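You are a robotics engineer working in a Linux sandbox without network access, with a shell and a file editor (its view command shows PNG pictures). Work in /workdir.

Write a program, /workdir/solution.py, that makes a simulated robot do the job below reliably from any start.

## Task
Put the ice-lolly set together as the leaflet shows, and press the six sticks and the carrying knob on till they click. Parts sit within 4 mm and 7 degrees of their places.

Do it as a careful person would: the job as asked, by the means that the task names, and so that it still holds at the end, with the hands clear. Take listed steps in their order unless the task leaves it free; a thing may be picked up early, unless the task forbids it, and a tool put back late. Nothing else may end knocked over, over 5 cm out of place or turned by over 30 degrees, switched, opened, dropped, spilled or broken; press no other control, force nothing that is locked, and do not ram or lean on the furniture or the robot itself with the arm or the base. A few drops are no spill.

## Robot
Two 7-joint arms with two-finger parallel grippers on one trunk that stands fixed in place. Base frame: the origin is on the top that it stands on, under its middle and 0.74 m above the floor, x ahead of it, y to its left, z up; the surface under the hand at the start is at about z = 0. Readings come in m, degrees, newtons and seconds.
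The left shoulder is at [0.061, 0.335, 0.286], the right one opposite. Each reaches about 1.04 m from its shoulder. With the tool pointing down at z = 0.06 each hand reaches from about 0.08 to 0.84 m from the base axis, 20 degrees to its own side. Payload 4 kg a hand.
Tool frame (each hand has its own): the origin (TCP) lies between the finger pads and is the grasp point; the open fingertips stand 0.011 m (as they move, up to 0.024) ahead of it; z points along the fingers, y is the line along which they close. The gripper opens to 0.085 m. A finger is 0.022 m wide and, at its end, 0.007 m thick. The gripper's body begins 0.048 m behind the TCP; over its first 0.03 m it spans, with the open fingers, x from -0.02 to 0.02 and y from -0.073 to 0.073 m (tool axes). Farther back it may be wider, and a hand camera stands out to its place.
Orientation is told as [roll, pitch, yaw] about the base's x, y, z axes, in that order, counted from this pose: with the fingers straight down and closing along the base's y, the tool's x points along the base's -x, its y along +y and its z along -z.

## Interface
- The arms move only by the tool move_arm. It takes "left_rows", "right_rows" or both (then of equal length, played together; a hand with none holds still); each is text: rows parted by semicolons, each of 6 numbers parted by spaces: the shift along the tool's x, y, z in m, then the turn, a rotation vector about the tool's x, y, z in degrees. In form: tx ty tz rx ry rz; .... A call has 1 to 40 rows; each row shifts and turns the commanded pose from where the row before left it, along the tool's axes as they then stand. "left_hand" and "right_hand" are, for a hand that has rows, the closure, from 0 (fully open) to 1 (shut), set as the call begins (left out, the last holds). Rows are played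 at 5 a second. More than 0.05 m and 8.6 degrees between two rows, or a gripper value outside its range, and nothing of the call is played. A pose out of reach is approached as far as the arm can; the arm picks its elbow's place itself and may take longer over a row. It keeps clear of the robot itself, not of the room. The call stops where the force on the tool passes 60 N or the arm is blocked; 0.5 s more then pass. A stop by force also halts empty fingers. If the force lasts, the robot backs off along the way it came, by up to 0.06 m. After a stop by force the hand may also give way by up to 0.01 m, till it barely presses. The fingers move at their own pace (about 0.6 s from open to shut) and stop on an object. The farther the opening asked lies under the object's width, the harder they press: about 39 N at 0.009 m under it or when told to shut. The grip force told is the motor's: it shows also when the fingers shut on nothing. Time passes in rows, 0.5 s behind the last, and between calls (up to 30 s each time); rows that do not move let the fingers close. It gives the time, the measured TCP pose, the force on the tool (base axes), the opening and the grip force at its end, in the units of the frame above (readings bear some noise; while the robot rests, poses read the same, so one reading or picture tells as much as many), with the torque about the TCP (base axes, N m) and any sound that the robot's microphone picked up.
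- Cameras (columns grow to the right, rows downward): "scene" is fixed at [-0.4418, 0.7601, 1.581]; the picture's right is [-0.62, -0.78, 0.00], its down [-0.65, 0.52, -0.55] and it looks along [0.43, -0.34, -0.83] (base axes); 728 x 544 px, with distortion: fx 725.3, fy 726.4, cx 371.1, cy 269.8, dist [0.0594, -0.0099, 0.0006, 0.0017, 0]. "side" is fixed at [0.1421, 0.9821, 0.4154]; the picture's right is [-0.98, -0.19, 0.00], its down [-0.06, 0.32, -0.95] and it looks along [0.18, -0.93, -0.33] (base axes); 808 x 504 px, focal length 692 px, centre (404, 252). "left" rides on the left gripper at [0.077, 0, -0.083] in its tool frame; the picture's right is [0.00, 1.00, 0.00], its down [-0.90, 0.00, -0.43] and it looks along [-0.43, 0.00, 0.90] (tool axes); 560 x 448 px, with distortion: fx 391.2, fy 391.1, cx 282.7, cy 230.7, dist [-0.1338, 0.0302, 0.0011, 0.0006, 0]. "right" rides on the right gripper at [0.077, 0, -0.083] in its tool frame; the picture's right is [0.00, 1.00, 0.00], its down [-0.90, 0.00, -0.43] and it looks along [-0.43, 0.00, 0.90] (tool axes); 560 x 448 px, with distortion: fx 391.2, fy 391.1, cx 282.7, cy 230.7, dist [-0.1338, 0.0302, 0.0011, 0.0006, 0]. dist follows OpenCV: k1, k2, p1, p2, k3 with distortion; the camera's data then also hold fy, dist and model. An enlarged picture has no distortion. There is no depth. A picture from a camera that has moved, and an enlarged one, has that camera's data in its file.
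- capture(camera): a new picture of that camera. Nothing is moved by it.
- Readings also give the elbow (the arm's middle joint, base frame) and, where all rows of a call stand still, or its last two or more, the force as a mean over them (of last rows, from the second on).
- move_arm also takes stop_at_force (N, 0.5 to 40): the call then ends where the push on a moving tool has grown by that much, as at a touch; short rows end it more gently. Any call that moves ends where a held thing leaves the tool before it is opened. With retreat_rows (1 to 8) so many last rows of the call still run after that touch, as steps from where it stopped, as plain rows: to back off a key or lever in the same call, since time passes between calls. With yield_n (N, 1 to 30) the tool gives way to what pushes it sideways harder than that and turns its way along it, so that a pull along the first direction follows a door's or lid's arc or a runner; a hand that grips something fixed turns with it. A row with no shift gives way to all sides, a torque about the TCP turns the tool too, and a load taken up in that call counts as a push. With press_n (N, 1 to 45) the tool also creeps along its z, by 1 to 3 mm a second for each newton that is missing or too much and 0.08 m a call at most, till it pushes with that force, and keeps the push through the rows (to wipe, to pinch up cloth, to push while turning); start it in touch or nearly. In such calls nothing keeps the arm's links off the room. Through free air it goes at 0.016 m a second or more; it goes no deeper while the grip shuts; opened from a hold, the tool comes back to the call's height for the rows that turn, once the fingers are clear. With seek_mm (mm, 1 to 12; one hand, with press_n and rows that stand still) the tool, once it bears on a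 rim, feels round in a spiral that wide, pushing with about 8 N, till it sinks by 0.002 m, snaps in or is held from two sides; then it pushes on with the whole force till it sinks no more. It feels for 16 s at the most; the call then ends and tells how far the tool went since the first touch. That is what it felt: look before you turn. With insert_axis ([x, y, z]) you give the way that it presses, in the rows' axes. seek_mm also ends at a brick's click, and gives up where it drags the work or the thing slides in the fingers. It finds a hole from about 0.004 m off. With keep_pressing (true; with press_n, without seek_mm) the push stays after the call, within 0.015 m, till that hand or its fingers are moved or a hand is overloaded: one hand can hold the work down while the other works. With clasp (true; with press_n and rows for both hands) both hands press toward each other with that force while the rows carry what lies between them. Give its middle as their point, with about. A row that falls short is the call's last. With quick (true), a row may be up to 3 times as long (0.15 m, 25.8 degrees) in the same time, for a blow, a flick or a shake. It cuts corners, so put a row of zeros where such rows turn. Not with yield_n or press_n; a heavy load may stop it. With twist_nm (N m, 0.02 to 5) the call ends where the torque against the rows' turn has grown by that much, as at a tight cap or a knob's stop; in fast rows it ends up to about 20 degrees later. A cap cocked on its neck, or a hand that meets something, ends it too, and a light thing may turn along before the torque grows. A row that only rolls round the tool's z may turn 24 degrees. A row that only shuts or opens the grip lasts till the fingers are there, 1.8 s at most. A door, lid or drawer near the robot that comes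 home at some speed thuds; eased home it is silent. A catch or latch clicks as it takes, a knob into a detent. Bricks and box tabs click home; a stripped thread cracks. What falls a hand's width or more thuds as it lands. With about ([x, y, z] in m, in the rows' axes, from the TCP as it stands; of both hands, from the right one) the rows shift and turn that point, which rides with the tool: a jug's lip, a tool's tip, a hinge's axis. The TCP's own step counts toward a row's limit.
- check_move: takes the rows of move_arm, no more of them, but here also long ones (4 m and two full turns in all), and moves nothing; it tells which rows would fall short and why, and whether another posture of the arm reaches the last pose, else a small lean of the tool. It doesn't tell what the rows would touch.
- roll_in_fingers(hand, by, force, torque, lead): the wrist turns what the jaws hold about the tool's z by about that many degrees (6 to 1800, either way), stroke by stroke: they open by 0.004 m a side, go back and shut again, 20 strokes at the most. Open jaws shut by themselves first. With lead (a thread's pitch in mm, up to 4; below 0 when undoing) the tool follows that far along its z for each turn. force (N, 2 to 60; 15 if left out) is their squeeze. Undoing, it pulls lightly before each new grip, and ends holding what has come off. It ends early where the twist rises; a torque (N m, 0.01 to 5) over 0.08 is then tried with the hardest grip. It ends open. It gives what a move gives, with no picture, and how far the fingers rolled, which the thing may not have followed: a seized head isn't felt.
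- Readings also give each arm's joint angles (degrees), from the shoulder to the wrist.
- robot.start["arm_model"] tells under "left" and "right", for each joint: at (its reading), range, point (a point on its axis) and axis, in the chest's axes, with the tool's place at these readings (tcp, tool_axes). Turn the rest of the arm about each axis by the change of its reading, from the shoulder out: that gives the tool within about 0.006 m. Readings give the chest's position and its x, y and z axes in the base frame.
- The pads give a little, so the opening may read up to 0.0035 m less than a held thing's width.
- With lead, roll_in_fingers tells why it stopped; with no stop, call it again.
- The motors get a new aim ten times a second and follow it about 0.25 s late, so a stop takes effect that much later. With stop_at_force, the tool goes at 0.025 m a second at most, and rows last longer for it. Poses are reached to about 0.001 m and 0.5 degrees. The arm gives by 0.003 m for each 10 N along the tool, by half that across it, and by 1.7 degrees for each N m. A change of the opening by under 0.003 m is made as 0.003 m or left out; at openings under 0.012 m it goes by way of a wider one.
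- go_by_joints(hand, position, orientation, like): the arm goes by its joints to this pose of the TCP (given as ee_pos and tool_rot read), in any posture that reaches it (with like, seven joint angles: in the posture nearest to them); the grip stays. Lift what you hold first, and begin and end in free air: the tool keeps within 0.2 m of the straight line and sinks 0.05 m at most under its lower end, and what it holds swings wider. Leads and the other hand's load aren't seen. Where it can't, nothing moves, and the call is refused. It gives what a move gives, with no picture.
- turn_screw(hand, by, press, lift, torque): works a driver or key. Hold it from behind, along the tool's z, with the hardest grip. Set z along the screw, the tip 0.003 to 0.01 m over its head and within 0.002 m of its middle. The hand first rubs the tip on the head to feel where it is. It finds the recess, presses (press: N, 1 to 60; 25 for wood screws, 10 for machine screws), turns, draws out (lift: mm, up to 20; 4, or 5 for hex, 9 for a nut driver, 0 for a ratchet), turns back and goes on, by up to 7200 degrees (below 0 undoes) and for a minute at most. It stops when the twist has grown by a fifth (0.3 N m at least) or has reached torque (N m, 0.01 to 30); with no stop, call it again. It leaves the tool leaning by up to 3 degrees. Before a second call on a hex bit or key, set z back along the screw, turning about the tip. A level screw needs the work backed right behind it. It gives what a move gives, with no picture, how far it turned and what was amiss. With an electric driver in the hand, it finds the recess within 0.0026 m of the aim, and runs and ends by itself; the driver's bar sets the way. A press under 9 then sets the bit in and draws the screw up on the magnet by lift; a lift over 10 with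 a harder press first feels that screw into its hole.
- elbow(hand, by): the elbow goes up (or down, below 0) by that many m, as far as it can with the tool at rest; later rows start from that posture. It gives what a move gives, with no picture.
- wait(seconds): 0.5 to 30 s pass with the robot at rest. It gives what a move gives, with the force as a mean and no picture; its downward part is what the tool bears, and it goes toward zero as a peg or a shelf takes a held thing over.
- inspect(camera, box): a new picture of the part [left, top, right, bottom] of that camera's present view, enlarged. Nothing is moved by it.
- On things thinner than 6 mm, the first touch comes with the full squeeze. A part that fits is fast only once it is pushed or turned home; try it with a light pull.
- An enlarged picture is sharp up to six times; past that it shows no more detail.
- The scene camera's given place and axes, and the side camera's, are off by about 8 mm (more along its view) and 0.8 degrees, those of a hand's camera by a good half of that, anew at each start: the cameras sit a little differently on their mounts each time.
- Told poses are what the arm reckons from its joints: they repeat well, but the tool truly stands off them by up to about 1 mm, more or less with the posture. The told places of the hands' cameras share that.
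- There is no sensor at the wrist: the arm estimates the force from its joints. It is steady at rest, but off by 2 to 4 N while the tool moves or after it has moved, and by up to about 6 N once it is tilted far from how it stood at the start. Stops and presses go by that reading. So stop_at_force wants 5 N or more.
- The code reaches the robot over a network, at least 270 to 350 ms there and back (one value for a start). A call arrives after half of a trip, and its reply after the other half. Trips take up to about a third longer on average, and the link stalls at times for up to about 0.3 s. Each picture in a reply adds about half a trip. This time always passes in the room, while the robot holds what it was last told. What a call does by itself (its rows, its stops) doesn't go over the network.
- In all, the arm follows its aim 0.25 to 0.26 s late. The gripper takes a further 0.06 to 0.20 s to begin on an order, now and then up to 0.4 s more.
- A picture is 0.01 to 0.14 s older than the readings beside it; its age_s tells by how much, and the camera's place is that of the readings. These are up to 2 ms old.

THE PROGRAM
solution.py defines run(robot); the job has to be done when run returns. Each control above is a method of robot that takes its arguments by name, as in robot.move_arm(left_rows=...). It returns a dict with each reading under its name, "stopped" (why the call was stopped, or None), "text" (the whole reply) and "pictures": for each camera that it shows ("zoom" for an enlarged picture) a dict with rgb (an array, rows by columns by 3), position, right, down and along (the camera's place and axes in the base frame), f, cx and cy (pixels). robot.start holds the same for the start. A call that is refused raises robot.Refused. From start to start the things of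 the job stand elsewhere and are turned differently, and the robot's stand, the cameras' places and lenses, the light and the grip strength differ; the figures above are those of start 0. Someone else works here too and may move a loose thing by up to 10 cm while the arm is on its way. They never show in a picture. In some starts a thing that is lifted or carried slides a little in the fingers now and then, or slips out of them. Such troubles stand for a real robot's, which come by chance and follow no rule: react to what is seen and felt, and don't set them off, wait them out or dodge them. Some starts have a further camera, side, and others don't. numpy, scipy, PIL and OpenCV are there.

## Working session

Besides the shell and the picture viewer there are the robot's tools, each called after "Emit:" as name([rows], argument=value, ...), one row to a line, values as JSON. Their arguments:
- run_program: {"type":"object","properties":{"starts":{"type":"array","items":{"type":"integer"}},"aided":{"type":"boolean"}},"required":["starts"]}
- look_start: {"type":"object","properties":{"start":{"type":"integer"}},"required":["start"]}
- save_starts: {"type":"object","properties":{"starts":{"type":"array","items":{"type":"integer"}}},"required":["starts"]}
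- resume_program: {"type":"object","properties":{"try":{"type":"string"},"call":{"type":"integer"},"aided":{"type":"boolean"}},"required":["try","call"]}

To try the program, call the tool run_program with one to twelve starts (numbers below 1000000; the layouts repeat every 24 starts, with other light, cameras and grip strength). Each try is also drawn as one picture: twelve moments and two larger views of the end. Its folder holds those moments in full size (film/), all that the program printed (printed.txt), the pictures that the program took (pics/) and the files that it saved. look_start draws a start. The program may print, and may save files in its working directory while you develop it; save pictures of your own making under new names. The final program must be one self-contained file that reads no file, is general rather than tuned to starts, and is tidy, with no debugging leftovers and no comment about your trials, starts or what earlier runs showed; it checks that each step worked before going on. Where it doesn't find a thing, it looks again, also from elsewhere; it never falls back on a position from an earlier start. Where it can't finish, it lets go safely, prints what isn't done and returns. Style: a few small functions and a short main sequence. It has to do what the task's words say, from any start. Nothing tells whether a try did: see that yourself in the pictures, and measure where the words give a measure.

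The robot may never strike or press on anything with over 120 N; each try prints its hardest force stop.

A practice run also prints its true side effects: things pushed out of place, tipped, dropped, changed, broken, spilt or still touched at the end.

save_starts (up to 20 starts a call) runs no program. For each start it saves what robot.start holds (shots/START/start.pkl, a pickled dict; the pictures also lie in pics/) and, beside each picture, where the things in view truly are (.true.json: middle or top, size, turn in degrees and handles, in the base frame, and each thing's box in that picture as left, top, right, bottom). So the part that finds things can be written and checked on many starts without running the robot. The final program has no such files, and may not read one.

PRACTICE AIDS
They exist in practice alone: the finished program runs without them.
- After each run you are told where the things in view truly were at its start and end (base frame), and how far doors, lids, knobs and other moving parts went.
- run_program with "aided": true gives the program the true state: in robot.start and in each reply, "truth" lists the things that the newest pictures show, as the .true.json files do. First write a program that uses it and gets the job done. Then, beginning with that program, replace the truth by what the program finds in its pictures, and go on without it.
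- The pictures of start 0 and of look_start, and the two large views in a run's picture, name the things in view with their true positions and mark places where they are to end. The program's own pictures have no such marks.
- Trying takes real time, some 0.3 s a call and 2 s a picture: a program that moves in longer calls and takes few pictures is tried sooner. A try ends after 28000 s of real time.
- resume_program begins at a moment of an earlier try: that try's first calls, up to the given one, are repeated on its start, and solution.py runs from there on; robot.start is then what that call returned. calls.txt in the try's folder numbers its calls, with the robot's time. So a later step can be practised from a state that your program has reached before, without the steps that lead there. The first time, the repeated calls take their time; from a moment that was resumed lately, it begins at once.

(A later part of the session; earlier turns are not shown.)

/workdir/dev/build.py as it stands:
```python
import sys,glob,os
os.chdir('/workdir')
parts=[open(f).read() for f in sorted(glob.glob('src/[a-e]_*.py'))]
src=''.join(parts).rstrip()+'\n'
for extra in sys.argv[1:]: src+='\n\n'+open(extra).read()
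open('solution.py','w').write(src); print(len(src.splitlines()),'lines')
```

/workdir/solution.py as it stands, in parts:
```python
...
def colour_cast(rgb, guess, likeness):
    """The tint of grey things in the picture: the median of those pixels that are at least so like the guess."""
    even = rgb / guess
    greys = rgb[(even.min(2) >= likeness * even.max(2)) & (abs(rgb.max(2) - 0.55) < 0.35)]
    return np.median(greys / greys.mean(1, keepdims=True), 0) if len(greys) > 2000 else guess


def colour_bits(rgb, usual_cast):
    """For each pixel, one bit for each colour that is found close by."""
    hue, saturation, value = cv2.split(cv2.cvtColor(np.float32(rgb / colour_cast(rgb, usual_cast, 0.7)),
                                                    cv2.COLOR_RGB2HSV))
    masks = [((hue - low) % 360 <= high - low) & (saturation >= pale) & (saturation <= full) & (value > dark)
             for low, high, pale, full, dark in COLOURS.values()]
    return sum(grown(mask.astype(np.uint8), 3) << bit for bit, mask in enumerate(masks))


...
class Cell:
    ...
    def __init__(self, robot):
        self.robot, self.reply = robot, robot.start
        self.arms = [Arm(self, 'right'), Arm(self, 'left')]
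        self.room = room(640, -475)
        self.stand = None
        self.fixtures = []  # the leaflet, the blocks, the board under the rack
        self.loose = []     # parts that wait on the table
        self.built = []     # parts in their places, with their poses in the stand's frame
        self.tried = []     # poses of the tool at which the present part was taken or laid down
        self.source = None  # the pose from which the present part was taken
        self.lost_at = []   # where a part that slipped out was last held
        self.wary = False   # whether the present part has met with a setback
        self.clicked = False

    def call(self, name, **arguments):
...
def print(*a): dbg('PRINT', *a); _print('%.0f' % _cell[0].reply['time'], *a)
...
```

Emit:
resume_program(try="029_start216", call=410)

```text
start 216: the program ran to its end; ended at 907 s after 16 calls; force stops 0; side effects: none; picture: runs/030_start216/film.png
truly, at the start (base frame, m): lolly stand middle [0.335, 0.07, 0.049], turned -90.0 degrees; lolly rack middle [0.227, 0.37, 0.037], turned -104.0 degrees; pink lolly mould middle [0.446, 0.134, 0.043], turned 64.0 degrees; pink lolly mould middle [0.217, 0.154, 0.043], turned -117.0 degrees; pink lolly mould middle [0.576, 0.358, 0.043], turned 156.0 degrees; yellow lolly mould middle [0.368, 0.337, 0.051], turned -95.0 degrees; yellow lolly mould middle [0.428, 0.467, 0.043], turned -130.0 degrees; yellow lolly mould middle [0.45, 0.018, 0.043], turned 105.0 degrees; white lolly stick middle [0.375, -0.2, 0.055], turned -90.0 degrees; white lolly stick middle [0.164, 0.036, 0.015], turned -143.0 degrees; white lolly stick middle [0.232, -0.094, 0.015], turned 82.0 degrees; green lolly stick middle [0.513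, -0.326, 0.015], turned -14.0 degrees; green lolly stick middle [0.533, -0.213, 0.015], turned 15.0 degrees; green lolly stick middle [0.206, -0.196, 0.015], turned 90.0 degrees; carrying knob middle [0.311, -0.125, 0.061], turned -90.0 degrees; stick block middle [0.378, -0.2, 0.031], turned -90.0 degrees
truly, at the end (base frame, m): lolly stand middle [0.335, 0.07, 0.049], turned -90.0 degrees; lolly rack middle [0.336, 0.07, 0.104], turned -90.0 degrees; pink lolly mould middle [0.296, 0.07, 0.064], turned 90.0 degrees; pink lolly mould middle [0.297, 0.004, 0.064], turned -90.0 degrees; pink lolly mould middle [0.294, 0.136, 0.064], turned 91.0 degrees; yellow lolly mould middle [0.376, 0.071, 0.064], turned -90.0 degrees; yellow lolly mould middle [0.376, 0.136, 0.064], turned 90.0 degrees; yellow lolly mould middle [0.375, 0.004, 0.064], turned 88.0 degrees; white lolly stick middle [0.375, -0.2, 0.055], turned -90.0 degrees; white lolly stick middle [0.164, 0.036, 0.015], turned -143.0 degrees; white lolly stick middle [0.232, -0.094, 0.015], turned 82.0 degrees; green lolly stick middle [0.376, 0.005, 0.102], turned 91.0 degrees; green lolly stick middle [0.376, 0.136, 0.101], turned 91.0 degrees; green lolly stick middle [0.376, 0.072, 0.101], turned 89.0 degrees; carrying knob middle [0.311, -0.125, 0.061], turned -90.0 degrees; leaflet middle [0.596, 0.298, 0.833], turned -90.0 degrees
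889 clicked True
  0     0 room 0.0s (640, -475)
  1   883  .  L 12 ess_n=32 377.7 2.4 137.6 w10.0 F -3.3 5.9 31.9 q [46,31,-2,98,4,52,40] ey177 
  1   883    off 1.0 -2.6 1.8 -0.1 1.0 0.1
  2   884  .  L 1  375.1 3.5 146.3 w10.0 F 0.3 -0.2 -1.4 q [47,31,-2,97,4,54,38] ey177 heard: snap
  2   884    off -0.5 2.8 17.3 0.2 -1.0 -0.1
  3   886  .  L 1 force=9 375.2 3.2 139.5 w10.0 F -1.8 0.1 1.1 q [47,31,-2,98,5,53,38] ey175 
  4   887  .  L 1 _hand=0.79 375.1 3.2 139.7 w18.0 F -2.1 0.3 1.1 q [47,31,-2,98,5,53,38] ey175 
  5   888  .  L 2  375.1 3.1 175.2 w18.0 F 0.2 1.1 -0.2 q [46,28,-2,95,4,59,39] ey189 
  6   889  .  L 2 _hand=0.38 374.9 1.0 224.8 w52.8 F 0.7 0.8 -0.5 q [46,25,-3,90,4,67,39] ey204 
  7   889 refit rack v7 sup 0.54 d 0.6 0.7 0.0 0.0 0.0 0.1 at 335.5 70.0 85.1 -0.0 0.0 -89.8
  7   889 refit green stick v7 sup 0.40 d -0.4 0.1 0.2 -0.7 0.0 0.2 at 375.9 4.5 107.4 -0.7 0.0 -89.5
  7   889 PRINT clicked True
  8   892  . wait R 1 conds=0.5 329.5 -329.7 594.4 w26.8 F 0.0 1.4 -0.6 q [0,-28,0,85,0,82,0] ey-334 
  8   892 route 1s ['375.1 0.9 241.6', '350.0 150.0 594.9', '329.2 330.0 594.9']
  9   894  .  L 1  374.7 1.0 242.1 w52.8 F -0.6 0.0 -0.3 q [46,24,-3,88,4,70,39] ey209 
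 10   897  . go_by_joints L 1  375.0 44.6 423.5 w52.8 F -1.0 0.1 0.4 q [58,6,3,83,19,81,-7] ey295 
 11   901  . go_by_joints L 1  349.8 150.1 595.0 w52.8 F -1.3 -1.4 -0.5 q [62,-12,-1,77,36,93,-54] ey409 
 12   903  . go_by_joints L 1  352.9 260.3 581.9 w52.8 F -1.0 0.9 -3.0 q [30,-20,-1,81,17,88,-27] ey406 
 13   906  . go_by_joints L 1  329.2 329.6 594.7 w52.8 F -1.1 -1.0 -0.2 q [0,-28,0,85,0,82,0] ey336 
 14   907  .  L 1  328.8 330.6 595.4 w52.8 F -0.7 0.3 -0.4 q [0,-28,0,85,0,82,0] ey335
```

Emit:
resume_program(try="029_start207", call=599)

```text
start 207: the program ran to its end; ended at 1416 s after 59 calls; force stops 0; side effects: none; picture: runs/031_start207/film.png
truly, at the start (base frame, m): lolly stand middle [0.323, 0.034, 0.049], turned -90.0 degrees; lolly rack middle [0.215, 0.312, 0.037], turned -78.0 degrees; pink lolly mould middle [0.567, 0.366, 0.043], turned 146.0 degrees; pink lolly mould middle [0.291, 0.492, 0.043], turned 160.0 degrees; pink lolly mould middle [0.436, 0.29, 0.051], turned -90.0 degrees; yellow lolly mould middle [0.185, 0.036, 0.043], turned -64.0 degrees; yellow lolly mould middle [0.419, 0.473, 0.043], turned -132.0 degrees; yellow lolly mould middle [0.446, -0.078, 0.043], turned -46.0 degrees; white lolly stick middle [0.375, -0.25, 0.055], turned -90.0 degrees; white lolly stick middle [0.173, -0.068, 0.015], turned 118.0 degrees; white lolly stick middle [0.398, -0.435, 0.015], turned -65.0 degrees; green lolly stick middle [0.452, 0.065, 0.015], turned -2.0 degrees; green lolly stick middle [0.245, -0.28, 0.015], turned 8.0 degrees; green lolly stick middle [0.529, -0.284, 0.015], turned -29.0 degrees; carrying knob middle [0.311, -0.175, 0.061], turned -90.0 degrees; mould block middle [0.405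, 0.29, 0.018], turned -90.0 degrees
truly, at the end (base frame, m): lolly stand middle [0.324, 0.035, 0.049], turned -90.0 degrees; lolly rack middle [0.325, 0.036, 0.104], turned -90.0 degrees; pink lolly mould middle [0.286, 0.102, 0.064], turned 89.0 degrees; pink lolly mould middle [0.285, -0.03, 0.064], turned 89.0 degrees; pink lolly mould middle [0.285, 0.036, 0.064], turned -90.0 degrees; yellow lolly mould middle [0.366, -0.031, 0.064], turned -91.0 degrees; yellow lolly mould middle [0.366, 0.036, 0.064], turned -89.0 degrees; yellow lolly mould middle [0.366, 0.101, 0.064], turned -90.0 degrees; white lolly stick middle [0.286, 0.103, 0.1], turned -91.0 degrees; white lolly stick middle [0.285, -0.03, 0.1], turned 91.0 degrees; white lolly stick middle [0.285, 0.037, 0.1], turned 89.0 degrees; green lolly stick middle [0.366, -0.029, 0.101], turned 89.0 degrees; green lolly stick middle [0.366, 0.037, 0.101], turned 90.0 degrees; green lolly stick middle [0.366, 0.101, 0.101], turned 90.0 degrees; carrying knob middle [0.325, 0.036, 0.142], turned -90.0 degrees; leaflet middle [0.596, 0.248, 0.833], turned -90.0 degrees
1406 left 0
```

```bash
cd /workdir; d=$(ls -d runs/*_start207 | tail -1); grep -v "go_by_joints" $d/log.txt | sed 's/q \[.*ey[-0-9]*//' | cut -c1-150 | head -50
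```

```text
  0     0 room 0.0s (640, -475)
  3  1302  .  L 1  329.0 330.0 594.9 w66.0 F 0.9 1.6 0.5  
  5  1304  .  R 1  285.1 -30.7 205.2 w9.9 F -0.4 0.2 -1.9  
  6  1304 refit white stick v6 sup 0.31 d 9.9 -0.5 1.6 -0.3 -23.6 0.1 at 284.6 -40.9 174.3 -0.2 -23.5 -90.3
 10  1317  .  L 1 _hand=0 222.9 139.1 358.0 w84.7 F 0.8 2.8 0.7  
 15  1328  .  L 1  329.2 329.7 595.0 w84.7 F 1.6 2.7 -0.4  
 15  1328 refit white stick v6 sup 0.27 d 9.9 -0.5 1.9 -0.4 -23.9 0.1 at 284.5 -40.7 174.5 -0.3 -23.9 -90.4
 15  1328 refit white stick v6 sup 0.09 NONE at 285.0 -42.4 182.9 0.9 -79.9 -91.3
 15  1328 refit white stick v6 sup 0.26 d 0.1 -0.2 -6.1 0.5 7.1 0.3 at 284.8 -45.6 174.6 0.4 -47.8 -90.1
 15  1328 refit white stick v6 sup 0.28 d 3.8 -0.4 -2.3 -0.2 3.9 0.1 at 284.7 -41.3 174.3 -0.0 -26.0 -90.5
 15  1328 refit white stick v6 sup 0.09 NONE at 285.2 -24.8 174.2 0.1 30.1 -90.4
 15  1328 refit white stick v6 sup 0.08 NONE at 285.2 -20.9 177.6 0.1 55.1 -90.4
 15  1328 refit white stick v6 sup 0.11 NONE at 285.2 -18.8 182.3 0.2 80.1 -90.2
 15  1328 refit white stick v6 sup 0.39 d -3.8 -1.0 -2.8 -0.4 6.1 -0.3 at 284.2 -27.1 160.9 -0.3 6.1 -90.8
 15  1328 refit white stick v6 sup 0.38 d -3.5 -0.7 3.6 -0.1 6.3 -0.5 at 284.4 -27.3 160.3 -0.0 6.3 -91.0
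 15  1328 check_hold 32.0s 3.4 -1.0 44.3 0.4 6.0 0.4
 15  1328 refit rack v6 sup 0.44 d 0.2 -0.2 0.0 0.0 -0.0 0.2 at 324.9 35.3 84.7 0.0 0.0 -90.2
 15  1328 target 0.2s -0.5 -0.4 -0.0 0.0 -0.0 0.2
 16  1333  .  R 2  285.5 -28.4 217.4 w9.9 F -0.4 -0.4 -1.9  
 17  1333 refit white stick v17 sup 0.35 d -0.1 -0.0 0.0 0.1 0.1 0.5 at 284.5 -29.7 173.1 -0.2 -0.1 -89.1
 21  1345  .  L 1 _hand=0 222.4 140.7 358.3 w84.7 F 1.2 2.7 0.9  
 26  1357  .  L 1  328.6 329.3 595.2 w84.7 F 3.7 3.4 0.0  
 26  1357 refit white stick v17 sup 0.38 d 0.0 0.2 -0.2 0.2 0.3 -0.6 at 284.4 -29.9 172.6 -0.1 0.1 -90.2
 26  1357 check_hold 32.3s 3.5 -0.8 44.5 0.3 6.3 1.0
 26  1357 refit rack v17 sup 0.46 d 0.2 0.1 0.0 0.0 -0.0 -0.0 at 325.0 35.0 84.8 0.0 0.0 -90.2
 26  1357 target 0.2s -0.3 -0.4 -0.0 0.0 -0.0 -0.1
 27  1358  .  R 1  285.2 -28.5 217.2 w9.9 F -0.3 -0.6 -1.9  
 28  1361  .  R 2 force=9 285.1 -29.0 174.3 w9.9 F -0.7 -0.9 -0.5  stopped in row 2 (right hand): the force on the tool changed by as much as was aske
 28  1361    off -2.4 0.1 -22.3 0.2 0.0 -0.1
 29  1363  .  R 1 force=9 285.2 -29.0 155.2 w9.9 F -3.0 -0.2 6.5  
 29  1363    off -0.3 0.2 -3.3 -0.0 -0.2 -0.1
 30  1366  .  R 12 ess_n=32 284.9 -28.7 150.0 w9.9 F -5.1 -4.2 30.9  heard: snap
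 30  1366    off 0.9 -0.3 5.1 -0.5 0.3 0.1
 31  1369  .  R 1 _hand=0.8 285.0 -28.8 150.4 w18.0 F -0.9 -0.4 -0.4  
 32  1370  .  R 2  284.8 -29.5 171.5 w18.0 F -0.5 0.3 -0.7  
 32  1370    off 0.8 -0.4 13.9 -0.1 -0.0 0.0
 33  1371  .  R 2 _hand=0.38 285.0 -25.8 221.4 w52.7 F -1.2 -1.1 -1.4  
 34  1371 refit rack v34 sup 0.50 d -0.5 0.3 -0.0 0.0 -0.0 0.0 at 325.3 35.5 84.8 0.0 0.0 -90.1
 34  1371 refit white stick v34 sup 0.43 d 0.0 0.1 -0.1 0.1 -0.5 1.1 at 285.2 -30.4 106.7 0.1 -0.5 -89.0
 34  1371 plan_picking 1.3s ('9', 'knob', '311.9 -174.4 28.7 -0.1 -0.0 -0.2', 'right', 28, 42, '315.0 -174.3 98.2 0.1 -10.0 179.7')
 37  1380  .  R 1 _hand=0.21 329.8 -174.1 181.2 w66.6 F -0.1 -0.3 -1.2  
 38  1380 refit knob v38 sup 0.53 d -1.0 -0.8 -0.3 -0.2 0.2 -0.0 at 310.9 -175.1 28.4 -0.3 0.2 -0.2
 38  1380 best knob v38 ['0.53 311.2 -175.2 28.8 -0.3 0.1 -0.3']
 39  1382  .  R 2 _hand=0.5 320.2 -175.0 132.3 w42.2 F 0.7 0.6 -0.4  
 40  1385  .  R 1 force=9 314.0 -174.8 97.9 w42.2 F 0.2 -1.1 0.0  
 41  1387  .  R 1 _hand=0.99 314.2 -174.9 98.3 w27.9 F 0.2 -1.2 0.1  
 42  1389  .  R 5  314.6 -175.1 173.0 w27.9 F 0.9 0.4 -1.6  
 43  1390  .  R 3  314.9 -174.9 255.0 w27.9 F 0.7 -0.2 -1.3  
 45  1394  .  R 2  328.5 35.6 208.4 w27.9 F -0.6 -0.4 -0.7  
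 46  1394 refit knob v46 sup 0.40 d 0.1 -0.1 0.7 0.1 -0.3 -0.0 at 325.7 35.7 139.1 0.2 -0.4 -0.2
```

```bash
cd /workdir; python3 - <<'E'
import sys; sys.path.insert(0,'dev'); from sub import *
sub('d_cell','''        self.fixtures = []  # the leaflet, the blocks, the board under the rack
        self.loose = []     # parts that wait on the table
        self.built = []     # parts in their places, with their poses in the stand's frame
        self.tried = []     # poses of the tool at which the present part was taken or laid down
        self.source = None  # the pose from which the present part was taken
        self.lost_at = []   # where a part that slipped out was last held
        self.wary = False   # whether the present part has met with a setback
        self.clicked = False
''','''        self.fixtures = []    # the leaflet, the blocks, the board under the rack
        self.loose = []       # parts that wait on the table
        self.built = []       # parts in their places, with their poses in the stand's frame
        self.tried = []       # poses of the tool at which the present part was taken or laid down
        self.source = None    # the pose from which the present part was taken
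        self.lost_at = []     # where a part that slipped out was last held
        self.wary = False     # whether the present part has met with a setback
        self.clicked = False  # whether the present part has been heard to click, and not to come off again
''')
sub('b_vision','''    hue, saturation, value = cv2.split(cv2.cvtColor(np.float32(rgb / colour_cast(rgb, usual_cast, 0.7)),
                                                    cv2.COLOR_RGB2HSV))
''','''    balanced = np.float32(rgb / colour_cast(rgb, usual_cast, 0.7))
    hue, saturation, value = cv2.split(cv2.cvtColor(balanced, cv2.COLOR_RGB2HSV))
''')
E
python3 dev/build.py; cp -r src src_bak10; cp solution.py sol_clean_032.py; awk 'length>120' solution.py; grep -n "open(\|pickle\|dbg\|swung_fit\|slipped_fits\|\.clicks" solution.py; python3 -m pyflakes solution.py 2>&1 | head; python3 -c "import solution; print('ok')"; grep -n "#" solution.py | grep -v "^[0-9]*:# ---" | cut -c1-170
```

```text
1608 lines
python3.13: No module named pyflakes
ok
271:# hue from, hue to, saturation from, saturation to, brightness from
275:LIKELY, SURE = 0.25, 0.35  # the least support for a thing to count as seen, and as clearly seen
277:# How far a fit may stray from its guess: three shifts and three turns.
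661:PARKED = np.array([0, -28, 0, 85, 0, 82, 0])  # high up and drawn back, out of the other arm's way
711:        self.held = None  # the part in the fingers, with its pose in the tool's frame
895:# Places on the table to look at, with the hand's yaw and outward tilt.
924:        self.fixtures = []    # the leaflet, the blocks, the board under the rack
925:        self.loose = []       # parts that wait on the table
926:        self.built = []       # parts in their places, with their poses in the stand's frame
927:        self.tried = []       # poses of the tool at which the present part was taken or laid down
928:        self.source = None    # the pose from which the present part was taken
929:        self.lost_at = []     # where a part that slipped out was last held
930:        self.wary = False     # whether the present part has met with a setback
931:        self.clicked = False  # whether the present part has been heard to click, and not to come off again
1095:# Height on the part's axis, how far the fingertips pass it, width, yaws of the closing line, pitches from the axis.
1096:# A part held end on can be set in; one held side on can be passed to the other hand; other grips only move it.
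1116:DETOUR = 40  # the cost of having to put a part down in the open and take it anew
1133:    if kind in STICKS:  # by one end of the lid, which gets a stick out from beside a wall
1419:    seen = seen or part  # unseen, it is left to the touch
1501:            arm.slide(frame(z=26) @ arm.pose)  # most of this way only takes the load off the arm
1515:        arm.feel(below)  # a part that clicks just as it is lifted brings along what it has clicked into
1534:    if not cell.clicked or seen and support(seen, views, others) > SURE:  # only a clear sight outweighs a click
```

Emit:
run_program(starts=[93,94,95,115,116,272])

```text
start 93: the program ran to its end; ended at 1063 s after 511 calls; force stops 0; side effects: none; picture: runs/032_start93/film.png
truly, at the start (base frame, m): lolly stand middle [0.335, 0.07, 0.049], turned -90.0 degrees; lolly rack middle [0.226, 0.331, 0.037], turned -91.0 degrees; pink lolly mould middle [0.475, 0.397, 0.043], turned -12.0 degrees; pink lolly mould middle [0.439, 0.164, 0.043], turned 87.0 degrees; pink lolly mould middle [0.456, 0.299, 0.043], turned 88.0 degrees; yellow lolly mould middle [0.326, 0.496, 0.043], turned -127.0 degrees; yellow lolly mould middle [0.585, 0.478, 0.043], turned -92.0 degrees; yellow lolly mould middle [0.356, 0.33, 0.051], turned -101.0 degrees; white lolly stick middle [0.375, -0.2, 0.055], turned -90.0 degrees; white lolly stick middle [0.493, -0.364, 0.015], turned -38.0 degrees; white lolly stick middle [0.277, -0.342, 0.015], turned 150.0 degrees; green lolly stick middle [0.283, -0.206, 0.015], turned 83.0 degrees; green lolly stick middle [0.123, -0.063, 0.015], turned 5.0 degrees; green lolly stick middle [0.441, -0.058, 0.012], turned -102.0 degrees; carrying knob middle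 [0.311, -0.125, 0.061], turned -90.0 degrees; stick block middle [0.378, -0.2, 0.031], turned -90.0 degrees
truly, at the end (base frame, m): lolly stand middle [0.338, 0.069, 0.049], turned -90.0 degrees; lolly rack middle [0.339, 0.069, 0.104], turned -90.0 degrees; pink lolly mould middle [0.3, 0.135, 0.064], turned -90.0 degrees; pink lolly mould middle [0.298, 0.003, 0.064], turned 89.0 degrees; pink lolly mould middle [0.299, 0.068, 0.064], turned 90.0 degrees; yellow lolly mould middle [0.38, 0.135, 0.064], turned 89.0 degrees; yellow lolly mould middle [0.379, 0.003, 0.064], turned 90.0 degrees; yellow lolly mould middle [0.38, 0.069, 0.064], turned -90.0 degrees; white lolly stick middle [0.299, 0.135, 0.101], turned -91.0 degrees; white lolly stick middle [0.298, 0.003, 0.101], turned 91.0 degrees; white lolly stick middle [0.299, 0.068, 0.1], turned 90.0 degrees; green lolly stick middle [0.379, 0.003, 0.101], turned 90.0 degrees; green lolly stick middle [0.38, 0.135, 0.101], turned 89.0 degrees; green lolly stick middle [0.38, 0.069, 0.101], turned 89.0 degrees; carrying knob middle [0.339, 0.069, 0.142], turned -91.0 degrees; leaflet middle [0.596, 0.298, 0.833], turned -90.0 degrees
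the right hand did not get hold of the green stick
The set is put together.

start 94: the program ran to its end; ended at 1006 s after 485 calls; force stops 0; side effects: none; picture: runs/032_start94/film.png
truly, at the start (base frame, m): lolly stand middle [0.335, 0.07, 0.049], turned -90.0 degrees; lolly rack middle [0.216, 0.361, 0.037], turned -85.0 degrees; pink lolly mould middle [0.374, 0.484, 0.043], turned 81.0 degrees; pink lolly mould middle [0.436, 0.142, 0.043], turned 76.0 degrees; pink lolly mould middle [0.453, -0.015, 0.043], turned -53.0 degrees; yellow lolly mould middle [0.563, 0.339, 0.043], turned -17.0 degrees; yellow lolly mould middle [0.517, 0.408, 0.043], turned -42.0 degrees; yellow lolly mould middle [0.417, 0.273, 0.051], turned -93.0 degrees; white lolly stick middle [0.375, -0.2, 0.055], turned -90.0 degrees; white lolly stick middle [0.605, -0.263, 0.015], turned -46.0 degrees; white lolly stick middle [0.311, -0.295, 0.015], turned -36.0 degrees; green lolly stick middle [0.554, -0.2, 0.015], turned 121.0 degrees; green lolly stick middle [0.131, -0.035, 0.015], turned 84.0 degrees; green lolly stick middle [0.218, -0.059, 0.015], turned -102.0 degrees; carrying knob middle [0.311, -0.125, 0.061], turned -90.0 degrees; stick block middle [0.378, -0.2, 0.031], turned -90.0 degrees
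truly, at the end (base frame, m): lolly stand middle [0.337, 0.068, 0.049], turned -90.0 degrees; lolly rack middle [0.338, 0.068, 0.104], turned -90.0 degrees; pink lolly mould middle [0.297, 0.133, 0.064], turned -90.0 degrees; pink lolly mould middle [0.298, 0.068, 0.064], turned 90.0 degrees; pink lolly mould middle [0.298, 0.002, 0.064], turned -90.0 degrees; yellow lolly mould middle [0.379, 0.001, 0.064], turned -91.0 degrees; yellow lolly mould middle [0.379, 0.134, 0.064], turned -89.0 degrees; yellow lolly mould middle [0.379, 0.067, 0.064], turned -91.0 degrees; white lolly stick middle [0.297, 0.134, 0.1], turned -90.0 degrees; white lolly stick middle [0.298, 0.067, 0.1], turned 90.0 degrees; white lolly stick middle [0.298, 0.003, 0.1], turned 90.0 degrees; green lolly stick middle [0.379, 0.001, 0.101], turned 91.0 degrees; green lolly stick middle [0.379, 0.135, 0.101], turned 89.0 degrees; green lolly stick middle [0.379, 0.068, 0.101], turned 89.0 degrees; carrying knob middle [0.338, 0.068, 0.142], turned -91.0 degrees; leaflet middle [0.596, 0.298, 0.833], turned -90.0 degrees
the white stick has to be laid down in the open first
The set is put together.

start 95: the program ran to its end; ended at 1095 s after 530 calls; force stops 0; side effects: none; picture: runs/032_start95/film.png
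truly, at the start (base frame, m): lolly stand middle [0.335, 0.07, 0.049], turned -90.0 degrees; lolly rack middle [0.221, 0.347, 0.037], turned -83.0 degrees; pink lolly mould middle [0.438, 0.51, 0.043], turned 104.0 degrees; pink lolly mould middle [0.442, 0.194, 0.043], turned 65.0 degrees; pink lolly mould middle [0.441, 0.008, 0.043], turned -144.0 degrees; yellow lolly mould middle [0.542, 0.492, 0.043], turned -61.0 degrees; yellow lolly mould middle [0.525, 0.383, 0.043], turned 133.0 degrees; yellow lolly mould middle [0.193, 0.138, 0.043], turned -168.0 degrees; white lolly stick middle [0.375, -0.2, 0.055], turned -90.0 degrees; white lolly stick middle [0.153, 0.011, 0.015], turned -53.0 degrees; white lolly stick middle [0.437, -0.275, 0.055], turned -90.0 degrees; green lolly stick middle [0.559, -0.204, 0.015], turned -73.0 degrees; green lolly stick middle [0.492, -0.352, 0.015], turned -99.0 degrees; green lolly stick middle [0.206, -0.148, 0.015], turned 59.0 degrees; carrying knob middle [0.311, -0.125, 0.061], turned -90.0 degrees; stick block middle [0.378, -0.2, 0.031], turned -90.0 degrees
truly, at the end (base frame, m): lolly stand middle [0.338, 0.069, 0.049], turned -90.0 degrees; lolly rack middle [0.339, 0.068, 0.104], turned -90.0 degrees; pink lolly mould middle [0.299, 0.068, 0.064], turned 90.0 degrees; pink lolly mould middle [0.299, 0.134, 0.064], turned -90.0 degrees; pink lolly mould middle [0.298, 0.002, 0.064], turned -91.0 degrees; yellow lolly mould middle [0.38, 0.134, 0.064], turned -91.0 degrees; yellow lolly mould middle [0.38, 0.069, 0.064], turned 89.0 degrees; yellow lolly mould middle [0.379, 0.003, 0.064], turned -91.0 degrees; white lolly stick middle [0.298, 0.002, 0.1], turned -92.0 degrees; white lolly stick middle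 [0.299, 0.134, 0.1], turned 89.0 degrees; white lolly stick middle [0.299, 0.069, 0.101], turned -91.0 degrees; green lolly stick middle [0.38, 0.067, 0.101], turned 89.0 degrees; green lolly stick middle [0.38, 0.135, 0.101], turned 89.0 degrees; green lolly stick middle [0.379, 0.003, 0.101], turned 89.0 degrees; carrying knob middle [0.339, 0.068, 0.142], turned -90.0 degrees
a part slipped out of the fingers
the green stick has to be laid down in the open first
The set is put together.

start 115: the program ran to its end; ended at 961 s after 479 calls; force stops 0; side effects: none; picture: runs/032_start115/film.png
truly, at the start (base frame, m): lolly stand middle [0.285, 0.07, 0.049], turned -90.0 degrees; lolly rack middle [0.192, 0.345, 0.037], turned -87.0 degrees; pink lolly mould middle [0.301, 0.533, 0.043], turned 57.0 degrees; pink lolly mould middle [0.399, 0.156, 0.043], turned -18.0 degrees; pink lolly mould middle [0.386, 0.34, 0.051], turned -90.0 degrees; yellow lolly mould middle [0.079, 0.115, 0.043], turned 155.0 degrees; yellow lolly mould middle [0.57, 0.347, 0.043], turned 135.0 degrees; yellow lolly mould middle [0.481, 0.322, 0.043], turned 4.0 degrees; white lolly stick middle [0.325, -0.2, 0.055], turned -90.0 degrees; white lolly stick middle [0.156, 0.08, 0.015], turned 0.0 degrees; white lolly stick middle [0.329, -0.403, 0.015], turned -47.0 degrees; green lolly stick middle [0.146, -0.032, 0.015], turned -151.0 degrees; green lolly stick middle [0.255, -0.26, 0.015], turned 141.0 degrees; green lolly stick middle [0.481, -0.228, 0.015], turned -86.0 degrees; carrying knob middle [0.261, -0.125, 0.061], turned -90.0 degrees; mould block middle [0.355, 0.34, 0.018], turned -90.0 degrees
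truly, at the end (base frame, m): lolly stand middle [0.286, 0.071, 0.049], turned -90.0 degrees; lolly rack middle [0.286, 0.071, 0.104], turned -90.0 degrees; pink lolly mould middle [0.247, 0.006, 0.064], turned -90.0 degrees; pink lolly mould middle [0.247, 0.136, 0.064], turned -90.0 degrees; pink lolly mould middle [0.246, 0.071, 0.064], turned -89.0 degrees; yellow lolly mould middle [0.327, 0.005, 0.064], turned 91.0 degrees; yellow lolly mould middle [0.326, 0.138, 0.064], turned -89.0 degrees; yellow lolly mould middle [0.327, 0.072, 0.064], turned 89.0 degrees; white lolly stick middle [0.247, 0.137, 0.1], turned -89.0 degrees; white lolly stick middle [0.247, 0.005, 0.1], turned 90.0 degrees; white lolly stick middle [0.246, 0.071, 0.1], turned 91.0 degrees; green lolly stick middle [0.326, 0.139, 0.101], turned 91.0 degrees; green lolly stick middle [0.327, 0.006, 0.101], turned 91.0 degrees; green lolly stick middle [0.327, 0.072, 0.101], turned 90.0 degrees; carrying knob middle [0.286, 0.071, 0.142], turned -92.0 degrees; leaflet middle [0.546, 0.298, 0.833], turned -90.0 degrees
The set is put together.

start 116: the program ran to its end; ended at 1360 s after 643 calls; force stops 0; side effects: none; picture: runs/032_start116/film.png
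truly, at the start (base frame, m): lolly stand middle [0.335, 0.07, 0.049], turned -90.0 degrees; lolly rack middle [0.211, 0.368, 0.037], turned -101.0 degrees; pink lolly mould middle [0.15, 0.166, 0.043], turned 3.0 degrees; pink lolly mould middle [0.214, 0.145, 0.043], turned -110.0 degrees; pink lolly mould middle [0.374, 0.533, 0.043], turned -119.0 degrees; yellow lolly mould middle [0.534, 0.451, 0.043], turned -121.0 degrees; yellow lolly mould middle [0.427, 0.408, 0.051], turned -88.0 degrees; yellow lolly mould middle [0.499, 0.352, 0.043], turned 119.0 degrees; white lolly stick middle [0.375, -0.2, 0.055], turned -90.0 degrees; white lolly stick middle [0.172, 0.026, 0.015], turned 82.0 degrees; white lolly stick middle [0.39, -0.38, 0.015], turned -130.0 degrees; green lolly stick middle [0.306, -0.39, 0.015], turned -108.0 degrees; green lolly stick middle [0.45, 0.017, 0.015], turned 154.0 degrees; green lolly stick middle [0.312, -0.203, 0.015], turned 44.0 degrees; carrying knob middle [0.311, -0.125, 0.061], turned -90.0 degrees; mould block middle [0.398, 0.332, 0.018], turned -88.0 degrees
truly, at the end (base frame, m): lolly stand middle [0.337, 0.07, 0.049], turned -90.0 degrees; lolly rack middle [0.337, 0.069, 0.104], turned -90.0 degrees; pink lolly mould middle [0.298, 0.003, 0.064], turned 89.0 degrees; pink lolly mould middle [0.297, 0.136, 0.064], turned -90.0 degrees; pink lolly mould middle [0.298, 0.069, 0.064], turned -91.0 degrees; yellow lolly mould middle [0.378, 0.135, 0.064], turned 90.0 degrees; yellow lolly mould middle [0.378, 0.07, 0.064], turned -90.0 degrees; yellow lolly mould middle [0.378, 0.004, 0.064], turned -89.0 degrees; white lolly stick middle [0.298, 0.071, 0.1], turned -90.0 degrees; white lolly stick middle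 [0.298, 0.003, 0.1], turned 90.0 degrees; white lolly stick middle [0.297, 0.136, 0.1], turned 90.0 degrees; green lolly stick middle [0.378, 0.134, 0.101], turned 91.0 degrees; green lolly stick middle [0.378, 0.069, 0.101], turned 91.0 degrees; green lolly stick middle [0.378, 0.004, 0.101], turned 90.0 degrees; carrying knob middle [0.337, 0.069, 0.142], turned -91.0 degrees; leaflet middle [0.596, 0.298, 0.833], turned -90.0 degrees
a part slipped out of the fingers
the yellow mould has to be laid down in the open first
The set is put together.

start 272: the program ran to its end; ended at 958 s after 476 calls; force stops 0; side effects: none; picture: runs/032_start272/film.png
truly, at the start (base frame, m): lolly stand middle [0.335, 0.07, 0.049], turned -90.0 degrees; lolly rack middle [0.239, 0.375, 0.037], turned -92.0 degrees; pink lolly mould middle [0.381, 0.416, 0.051], turned -87.0 degrees; pink lolly mould middle [0.388, 0.266, 0.051], turned -87.0 degrees; pink lolly mould middle [0.184, 0.133, 0.043], turned 84.0 degrees; yellow lolly mould middle [0.454, 0.151, 0.043], turned -64.0 degrees; yellow lolly mould middle [0.404, 0.554, 0.043], turned -41.0 degrees; yellow lolly mould middle [0.546, 0.417, 0.043], turned -111.0 degrees; white lolly stick middle [0.375, -0.2, 0.055], turned -90.0 degrees; white lolly stick middle [0.167, -0.002, 0.015], turned -65.0 degrees; white lolly stick middle [0.15, -0.117, 0.015], turned 20.0 degrees; green lolly stick middle [0.185, -0.263, 0.015], turned -58.0 degrees; green lolly stick middle [0.581, -0.22, 0.015], turned 146.0 degrees; green lolly stick middle [0.568, -0.328, 0.015], turned -72.0 degrees; carrying knob middle [0.311, -0.125, 0.061], turned -90.0 degrees; mould block middle [0.415, 0.343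, 0.018], turned -87.0 degrees
truly, at the end (base frame, m): lolly stand middle [0.336, 0.07, 0.049], turned -90.0 degrees; lolly rack middle [0.337, 0.07, 0.104], turned -90.0 degrees; pink lolly mould middle [0.297, 0.135, 0.064], turned 90.0 degrees; pink lolly mould middle [0.298, 0.07, 0.064], turned -90.0 degrees; pink lolly mould middle [0.297, 0.003, 0.064], turned 90.0 degrees; yellow lolly mould middle [0.378, 0.136, 0.064], turned -89.0 degrees; yellow lolly mould middle [0.378, 0.004, 0.064], turned -90.0 degrees; yellow lolly mould middle [0.378, 0.07, 0.064], turned -90.0 degrees; white lolly stick middle [0.297, 0.003, 0.1], turned -89.0 degrees; white lolly stick middle [0.297, 0.136, 0.1], turned 91.0 degrees; white lolly stick middle [0.298, 0.071, 0.1], turned 91.0 degrees; green lolly stick middle [0.378, 0.005, 0.101], turned 90.0 degrees; green lolly stick middle [0.378, 0.135, 0.101], turned 92.0 degrees; green lolly stick middle [0.378, 0.069, 0.101], turned 90.0 degrees; carrying knob middle [0.337, 0.07, 0.142], turned -60.0 degrees
The set is put together.
```

Emit:
run_program(starts=[200,248,267,1003,5021,77777])

```text
start 200: the program ran to its end; ended at 1180 s after 537 calls; force stops 0; side effects: none; picture: runs/033_start200/film.png
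truly, at the start (base frame, m): lolly stand middle [0.335, 0.07, 0.049], turned -90.0 degrees; lolly rack middle [0.239, 0.375, 0.037], turned -92.0 degrees; pink lolly mould middle [0.381, 0.416, 0.051], turned -87.0 degrees; pink lolly mould middle [0.388, 0.266, 0.051], turned -87.0 degrees; pink lolly mould middle [0.184, 0.133, 0.043], turned 84.0 degrees; yellow lolly mould middle [0.454, 0.151, 0.043], turned -64.0 degrees; yellow lolly mould middle [0.404, 0.554, 0.043], turned -41.0 degrees; yellow lolly mould middle [0.546, 0.417, 0.043], turned -111.0 degrees; white lolly stick middle [0.375, -0.2, 0.055], turned -90.0 degrees; white lolly stick middle [0.167, -0.002, 0.015], turned -65.0 degrees; white lolly stick middle [0.15, -0.117, 0.015], turned 20.0 degrees; green lolly stick middle [0.185, -0.263, 0.015], turned -58.0 degrees; green lolly stick middle [0.581, -0.22, 0.015], turned 146.0 degrees; green lolly stick middle [0.568, -0.328, 0.015], turned -72.0 degrees; carrying knob middle [0.311, -0.125, 0.061], turned -90.0 degrees; mould block middle [0.415, 0.343, 0.018], turned -87.0 degrees
truly, at the end (base frame, m): lolly stand middle [0.337, 0.068, 0.049], turned -90.0 degrees; lolly rack middle [0.338, 0.067, 0.104], turned -90.0 degrees; pink lolly mould middle [0.297, 0.133, 0.064], turned 90.0 degrees; pink lolly mould middle [0.297, 0.068, 0.064], turned -90.0 degrees; pink lolly mould middle [0.297, 0.001, 0.064], turned 90.0 degrees; yellow lolly mould middle [0.379, 0.133, 0.064], turned -90.0 degrees; yellow lolly mould middle [0.378, 0.0, 0.064], turned -90.0 degrees; yellow lolly mould middle [0.378, 0.066, 0.064], turned -91.0 degrees; white lolly stick middle [0.297, 0.134, 0.1], turned -90.0 degrees; white lolly stick middle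 [0.297, 0.001, 0.1], turned 90.0 degrees; white lolly stick middle [0.297, 0.068, 0.1], turned 90.0 degrees; green lolly stick middle [0.378, 0.001, 0.101], turned 90.0 degrees; green lolly stick middle [0.379, 0.132, 0.101], turned 91.0 degrees; green lolly stick middle [0.378, 0.066, 0.101], turned 90.0 degrees; carrying knob middle [0.338, 0.067, 0.142], turned -91.0 degrees; leaflet middle [0.596, 0.298, 0.833], turned -90.0 degrees
no white stick can be taken hold of
The set is put together.

start 248: the program ran to its end; ended at 1075 s after 501 calls; force stops 0; side effects: none; picture: runs/033_start248/film.png
truly, at the start (base frame, m): lolly stand middle [0.335, 0.07, 0.049], turned -90.0 degrees; lolly rack middle [0.239, 0.375, 0.037], turned -92.0 degrees; pink lolly mould middle [0.381, 0.416, 0.051], turned -87.0 degrees; pink lolly mould middle [0.388, 0.266, 0.051], turned -87.0 degrees; pink lolly mould middle [0.184, 0.133, 0.043], turned 84.0 degrees; yellow lolly mould middle [0.454, 0.151, 0.043], turned -64.0 degrees; yellow lolly mould middle [0.404, 0.554, 0.043], turned -41.0 degrees; yellow lolly mould middle [0.546, 0.417, 0.043], turned -111.0 degrees; white lolly stick middle [0.375, -0.2, 0.055], turned -90.0 degrees; white lolly stick middle [0.167, -0.002, 0.015], turned -65.0 degrees; white lolly stick middle [0.15, -0.117, 0.015], turned 20.0 degrees; green lolly stick middle [0.185, -0.263, 0.015], turned -58.0 degrees; green lolly stick middle [0.581, -0.22, 0.015], turned 146.0 degrees; green lolly stick middle [0.568, -0.328, 0.015], turned -72.0 degrees; carrying knob middle [0.311, -0.125, 0.061], turned -90.0 degrees; mould block middle [0.415, 0.343, 0.018], turned -87.0 degrees
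truly, at the end (base frame, m): lolly stand middle [0.336, 0.071, 0.049], turned -90.0 degrees; lolly rack middle [0.337, 0.071, 0.104], turned -90.0 degrees; pink lolly mould middle [0.297, 0.137, 0.064], turned 90.0 degrees; pink lolly mould middle [0.297, 0.072, 0.064], turned -90.0 degrees; pink lolly mould middle [0.297, 0.005, 0.064], turned 90.0 degrees; yellow lolly mould middle [0.376, 0.138, 0.064], turned -91.0 degrees; yellow lolly mould middle [0.377, 0.006, 0.064], turned -89.0 degrees; yellow lolly mould middle [0.377, 0.072, 0.064], turned -91.0 degrees; white lolly stick middle [0.297, 0.005, 0.1], turned -90.0 degrees; white lolly stick middle [0.297, 0.138, 0.1], turned 91.0 degrees; white lolly stick middle [0.297, 0.072, 0.101], turned 91.0 degrees; green lolly stick middle [0.377, 0.005, 0.101], turned 91.0 degrees; green lolly stick middle [0.376, 0.138, 0.101], turned 91.0 degrees; green lolly stick middle [0.377, 0.071, 0.101], turned 90.0 degrees; carrying knob middle [0.337, 0.071, 0.142], turned -91.0 degrees
The set is put together.

start 267: the program ran to its end; ended at 1030 s after 509 calls; force stops 0; side effects: none; picture: runs/033_start267/film.png
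truly, at the start (base frame, m): lolly stand middle [0.335, 0.07, 0.049], turned -90.0 degrees; lolly rack middle [0.22, 0.335, 0.037], turned -92.0 degrees; pink lolly mould middle [0.337, 0.514, 0.043], turned 115.0 degrees; pink lolly mould middle [0.516, 0.348, 0.043], turned -44.0 degrees; pink lolly mould middle [0.139, 0.112, 0.043], turned -21.0 degrees; yellow lolly mould middle [0.469, 0.163, 0.043], turned 9.0 degrees; yellow lolly mould middle [0.482, 0.44, 0.043], turned -1.0 degrees; yellow lolly mould middle [0.436, 0.265, 0.051], turned -90.0 degrees; white lolly stick middle [0.375, -0.2, 0.055], turned -90.0 degrees; white lolly stick middle [0.206, -0.133, 0.015], turned -116.0 degrees; white lolly stick middle [0.388, -0.338, 0.015], turned 62.0 degrees; green lolly stick middle [0.151, 0.019, 0.015], turned 179.0 degrees; green lolly stick middle [0.222, -0.253, 0.015], turned 61.0 degrees; green lolly stick middle [0.462, 0.002, 0.015], turned -110.0 degrees; carrying knob middle [0.311, -0.125, 0.061], turned -90.0 degrees; mould block middle [0.405, 0.34, 0.018], turned -90.0 degrees
truly, at the end (base frame, m): lolly stand middle [0.337, 0.068, 0.049], turned -90.0 degrees; lolly rack middle [0.338, 0.067, 0.104], turned -90.0 degrees; pink lolly mould middle [0.298, 0.133, 0.064], turned -90.0 degrees; pink lolly mould middle [0.298, 0.067, 0.064], turned -90.0 degrees; pink lolly mould middle [0.298, 0.001, 0.064], turned -90.0 degrees; yellow lolly mould middle [0.378, 0.001, 0.064], turned -90.0 degrees; yellow lolly mould middle [0.377, 0.132, 0.064], turned -89.0 degrees; yellow lolly mould middle [0.379, 0.067, 0.064], turned -88.0 degrees; white lolly stick middle [0.298, 0.133, 0.1], turned -90.0 degrees; white lolly stick middle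 [0.298, 0.068, 0.1], turned 90.0 degrees; white lolly stick middle [0.298, 0.0, 0.1], turned 89.0 degrees; green lolly stick middle [0.378, -0.001, 0.101], turned 90.0 degrees; green lolly stick middle [0.379, 0.068, 0.101], turned 89.0 degrees; green lolly stick middle [0.377, 0.133, 0.101], turned 89.0 degrees; carrying knob middle [0.338, 0.067, 0.142], turned -90.0 degrees; leaflet middle [0.596, 0.298, 0.833], turned -90.0 degrees
the white stick has to be laid down in the open first
The set is put together.

start 1003: the program ran to its end; ended at 993 s after 498 calls; force stops 0; side effects: none; picture: runs/033_start1003/film.png
truly, at the start (base frame, m): lolly stand middle [0.285, 0.07, 0.049], turned -90.0 degrees; lolly rack middle [0.192, 0.345, 0.037], turned -87.0 degrees; pink lolly mould middle [0.301, 0.533, 0.043], turned 57.0 degrees; pink lolly mould middle [0.399, 0.156, 0.043], turned -18.0 degrees; pink lolly mould middle [0.386, 0.34, 0.051], turned -90.0 degrees; yellow lolly mould middle [0.079, 0.115, 0.043], turned 155.0 degrees; yellow lolly mould middle [0.57, 0.347, 0.043], turned 135.0 degrees; yellow lolly mould middle [0.481, 0.322, 0.043], turned 4.0 degrees; white lolly stick middle [0.325, -0.2, 0.055], turned -90.0 degrees; white lolly stick middle [0.156, 0.08, 0.015], turned 0.0 degrees; white lolly stick middle [0.329, -0.403, 0.015], turned -47.0 degrees; green lolly stick middle [0.146, -0.032, 0.015], turned -151.0 degrees; green lolly stick middle [0.255, -0.26, 0.015], turned 141.0 degrees; green lolly stick middle [0.481, -0.228, 0.015], turned -86.0 degrees; carrying knob middle [0.261, -0.125, 0.061], turned -90.0 degrees; leaflet middle [0.55, 0.07, 0.133], turned -90.0 degrees
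truly, at the end (base frame, m): lolly stand middle [0.286, 0.071, 0.049], turned -90.0 degrees; lolly rack middle [0.287, 0.071, 0.104], turned -90.0 degrees; pink lolly mould middle [0.247, 0.004, 0.064], turned -90.0 degrees; pink lolly mould middle [0.247, 0.136, 0.064], turned -90.0 degrees; pink lolly mould middle [0.248, 0.071, 0.064], turned -91.0 degrees; yellow lolly mould middle [0.327, 0.005, 0.064], turned 90.0 degrees; yellow lolly mould middle [0.327, 0.136, 0.064], turned -89.0 degrees; yellow lolly mould middle [0.327, 0.071, 0.064], turned 90.0 degrees; white lolly stick middle [0.247, 0.138, 0.1], turned -91.0 degrees; white lolly stick middle [0.247, 0.003, 0.1], turned 89.0 degrees; white lolly stick middle [0.248, 0.07, 0.1], turned 90.0 degrees; green lolly stick middle [0.327, 0.137, 0.101], turned 90.0 degrees; green lolly stick middle [0.327, 0.004, 0.101], turned 90.0 degrees; green lolly stick middle [0.327, 0.071, 0.101], turned 91.0 degrees; carrying knob middle [0.287, 0.071, 0.142], turned -92.0 degrees
The set is put together.

start 5021: the program ran to its end; ended at 1204 s after 556 calls; force stops 0; side effects: none; picture: runs/033_start5021/film.png
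truly, at the start (base frame, m): lolly stand middle [0.335, 0.07, 0.049], turned -90.0 degrees; lolly rack middle [0.23, 0.341, 0.037], turned -103.0 degrees; pink lolly mould middle [0.625, 0.394, 0.043], turned -143.0 degrees; pink lolly mould middle [0.366, 0.26, 0.051], turned -99.0 degrees; pink lolly mould middle [0.522, 0.322, 0.043], turned 80.0 degrees; yellow lolly mould middle [0.457, 0.145, 0.043], turned 102.0 degrees; yellow lolly mould middle [0.331, 0.545, 0.043], turned 47.0 degrees; yellow lolly mould middle [0.473, 0.539, 0.043], turned -36.0 degrees; white lolly stick middle [0.375, -0.2, 0.055], turned -90.0 degrees; white lolly stick middle [0.338, -0.386, 0.015], turned -112.0 degrees; white lolly stick middle [0.551, -0.272, 0.015], turned -40.0 degrees; green lolly stick middle [0.141, 0.01, 0.015], turned 45.0 degrees; green lolly stick middle [0.267, -0.218, 0.015], turned 10.0 degrees; green lolly stick middle [0.455, 0.052, 0.015], turned 165.0 degrees; carrying knob middle [0.311, -0.125, 0.061], turned -90.0 degrees; stick block middle [0.378, -0.2, 0.031], turned -90.0 degrees
truly, at the end (base frame, m): lolly stand middle [0.336, 0.069, 0.049], turned -90.0 degrees; lolly rack middle [0.336, 0.07, 0.104], turned -90.0 degrees; pink lolly mould middle [0.297, 0.003, 0.064], turned 90.0 degrees; pink lolly mould middle [0.297, 0.069, 0.064], turned -90.0 degrees; pink lolly mould middle [0.297, 0.135, 0.064], turned -91.0 degrees; yellow lolly mould middle [0.377, 0.069, 0.064], turned 90.0 degrees; yellow lolly mould middle [0.377, 0.135, 0.064], turned -90.0 degrees; yellow lolly mould middle [0.376, 0.002, 0.064], turned -90.0 degrees; white lolly stick middle [0.297, 0.136, 0.1], turned -91.0 degrees; white lolly stick middle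 [0.297, 0.002, 0.1], turned 90.0 degrees; white lolly stick middle [0.297, 0.069, 0.1], turned 89.0 degrees; green lolly stick middle [0.376, 0.001, 0.101], turned 90.0 degrees; green lolly stick middle [0.377, 0.135, 0.101], turned 91.0 degrees; green lolly stick middle [0.377, 0.07, 0.101], turned 90.0 degrees; carrying knob middle [0.336, 0.07, 0.142], turned -92.0 degrees
a part slipped out of the fingers
The set is put together.

start 77777: the program ran to its end; ended at 1096 s after 523 calls; force stops 0; side effects: none; picture: runs/033_start77777/film.png
truly, at the start (base frame, m): lolly stand middle [0.316, 0.031, 0.049], turned -88.0 degrees; lolly rack middle [0.218, 0.326, 0.037], turned -90.0 degrees; pink lolly mould middle [0.418, 0.472, 0.043], turned -66.0 degrees; pink lolly mould middle [0.174, 0.079, 0.043], turned 82.0 degrees; pink lolly mould middle [0.577, 0.319, 0.043], turned 97.0 degrees; yellow lolly mould middle [0.374, 0.29, 0.051], turned -90.0 degrees; yellow lolly mould middle [0.515, 0.288, 0.043], turned -135.0 degrees; yellow lolly mould middle [0.333, 0.454, 0.043], turned 145.0 degrees; white lolly stick middle [0.375, -0.25, 0.055], turned -90.0 degrees; white lolly stick middle [0.462, 0.13, 0.015], turned 120.0 degrees; white lolly stick middle [0.171, -0.148, 0.015], turned -81.0 degrees; green lolly stick middle [0.534, -0.255, 0.015], turned -140.0 degrees; green lolly stick middle [0.168, -0.238, 0.015], turned -128.0 degrees; green lolly stick middle [0.141, -0.042, 0.015], turned -28.0 degrees; carrying knob middle [0.311, -0.175, 0.061], turned -90.0 degrees; leaflet middle [0.6, 0.02, 0.133], turned -90.0 degrees
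truly, at the end (base frame, m): lolly stand middle [0.316, 0.031, 0.049], turned -88.0 degrees; lolly rack middle [0.317, 0.032, 0.104], turned -88.0 degrees; pink lolly mould middle [0.275, 0.097, 0.064], turned -88.0 degrees; pink lolly mould middle [0.279, -0.035, 0.064], turned 92.0 degrees; pink lolly mould middle [0.277, 0.031, 0.064], turned 92.0 degrees; yellow lolly mould middle [0.358, 0.034, 0.064], turned -88.0 degrees; yellow lolly mould middle [0.356, 0.099, 0.064], turned 93.0 degrees; yellow lolly mould middle [0.359, -0.032, 0.064], turned 91.0 degrees; white lolly stick middle [0.275, 0.098, 0.1], turned -88.0 degrees; white lolly stick middle [0.279, -0.034, 0.1], turned 92.0 degrees; white lolly stick middle [0.277, 0.032, 0.1], turned 92.0 degrees; green lolly stick middle [0.356, 0.099, 0.101], turned 93.0 degrees; green lolly stick middle [0.358, 0.034, 0.101], turned 91.0 degrees; green lolly stick middle [0.359, -0.033, 0.101], turned 92.0 degrees; carrying knob middle [0.317, 0.032, 0.142], turned -87.0 degrees
a part slipped out of the fingers
The set is put together.
```

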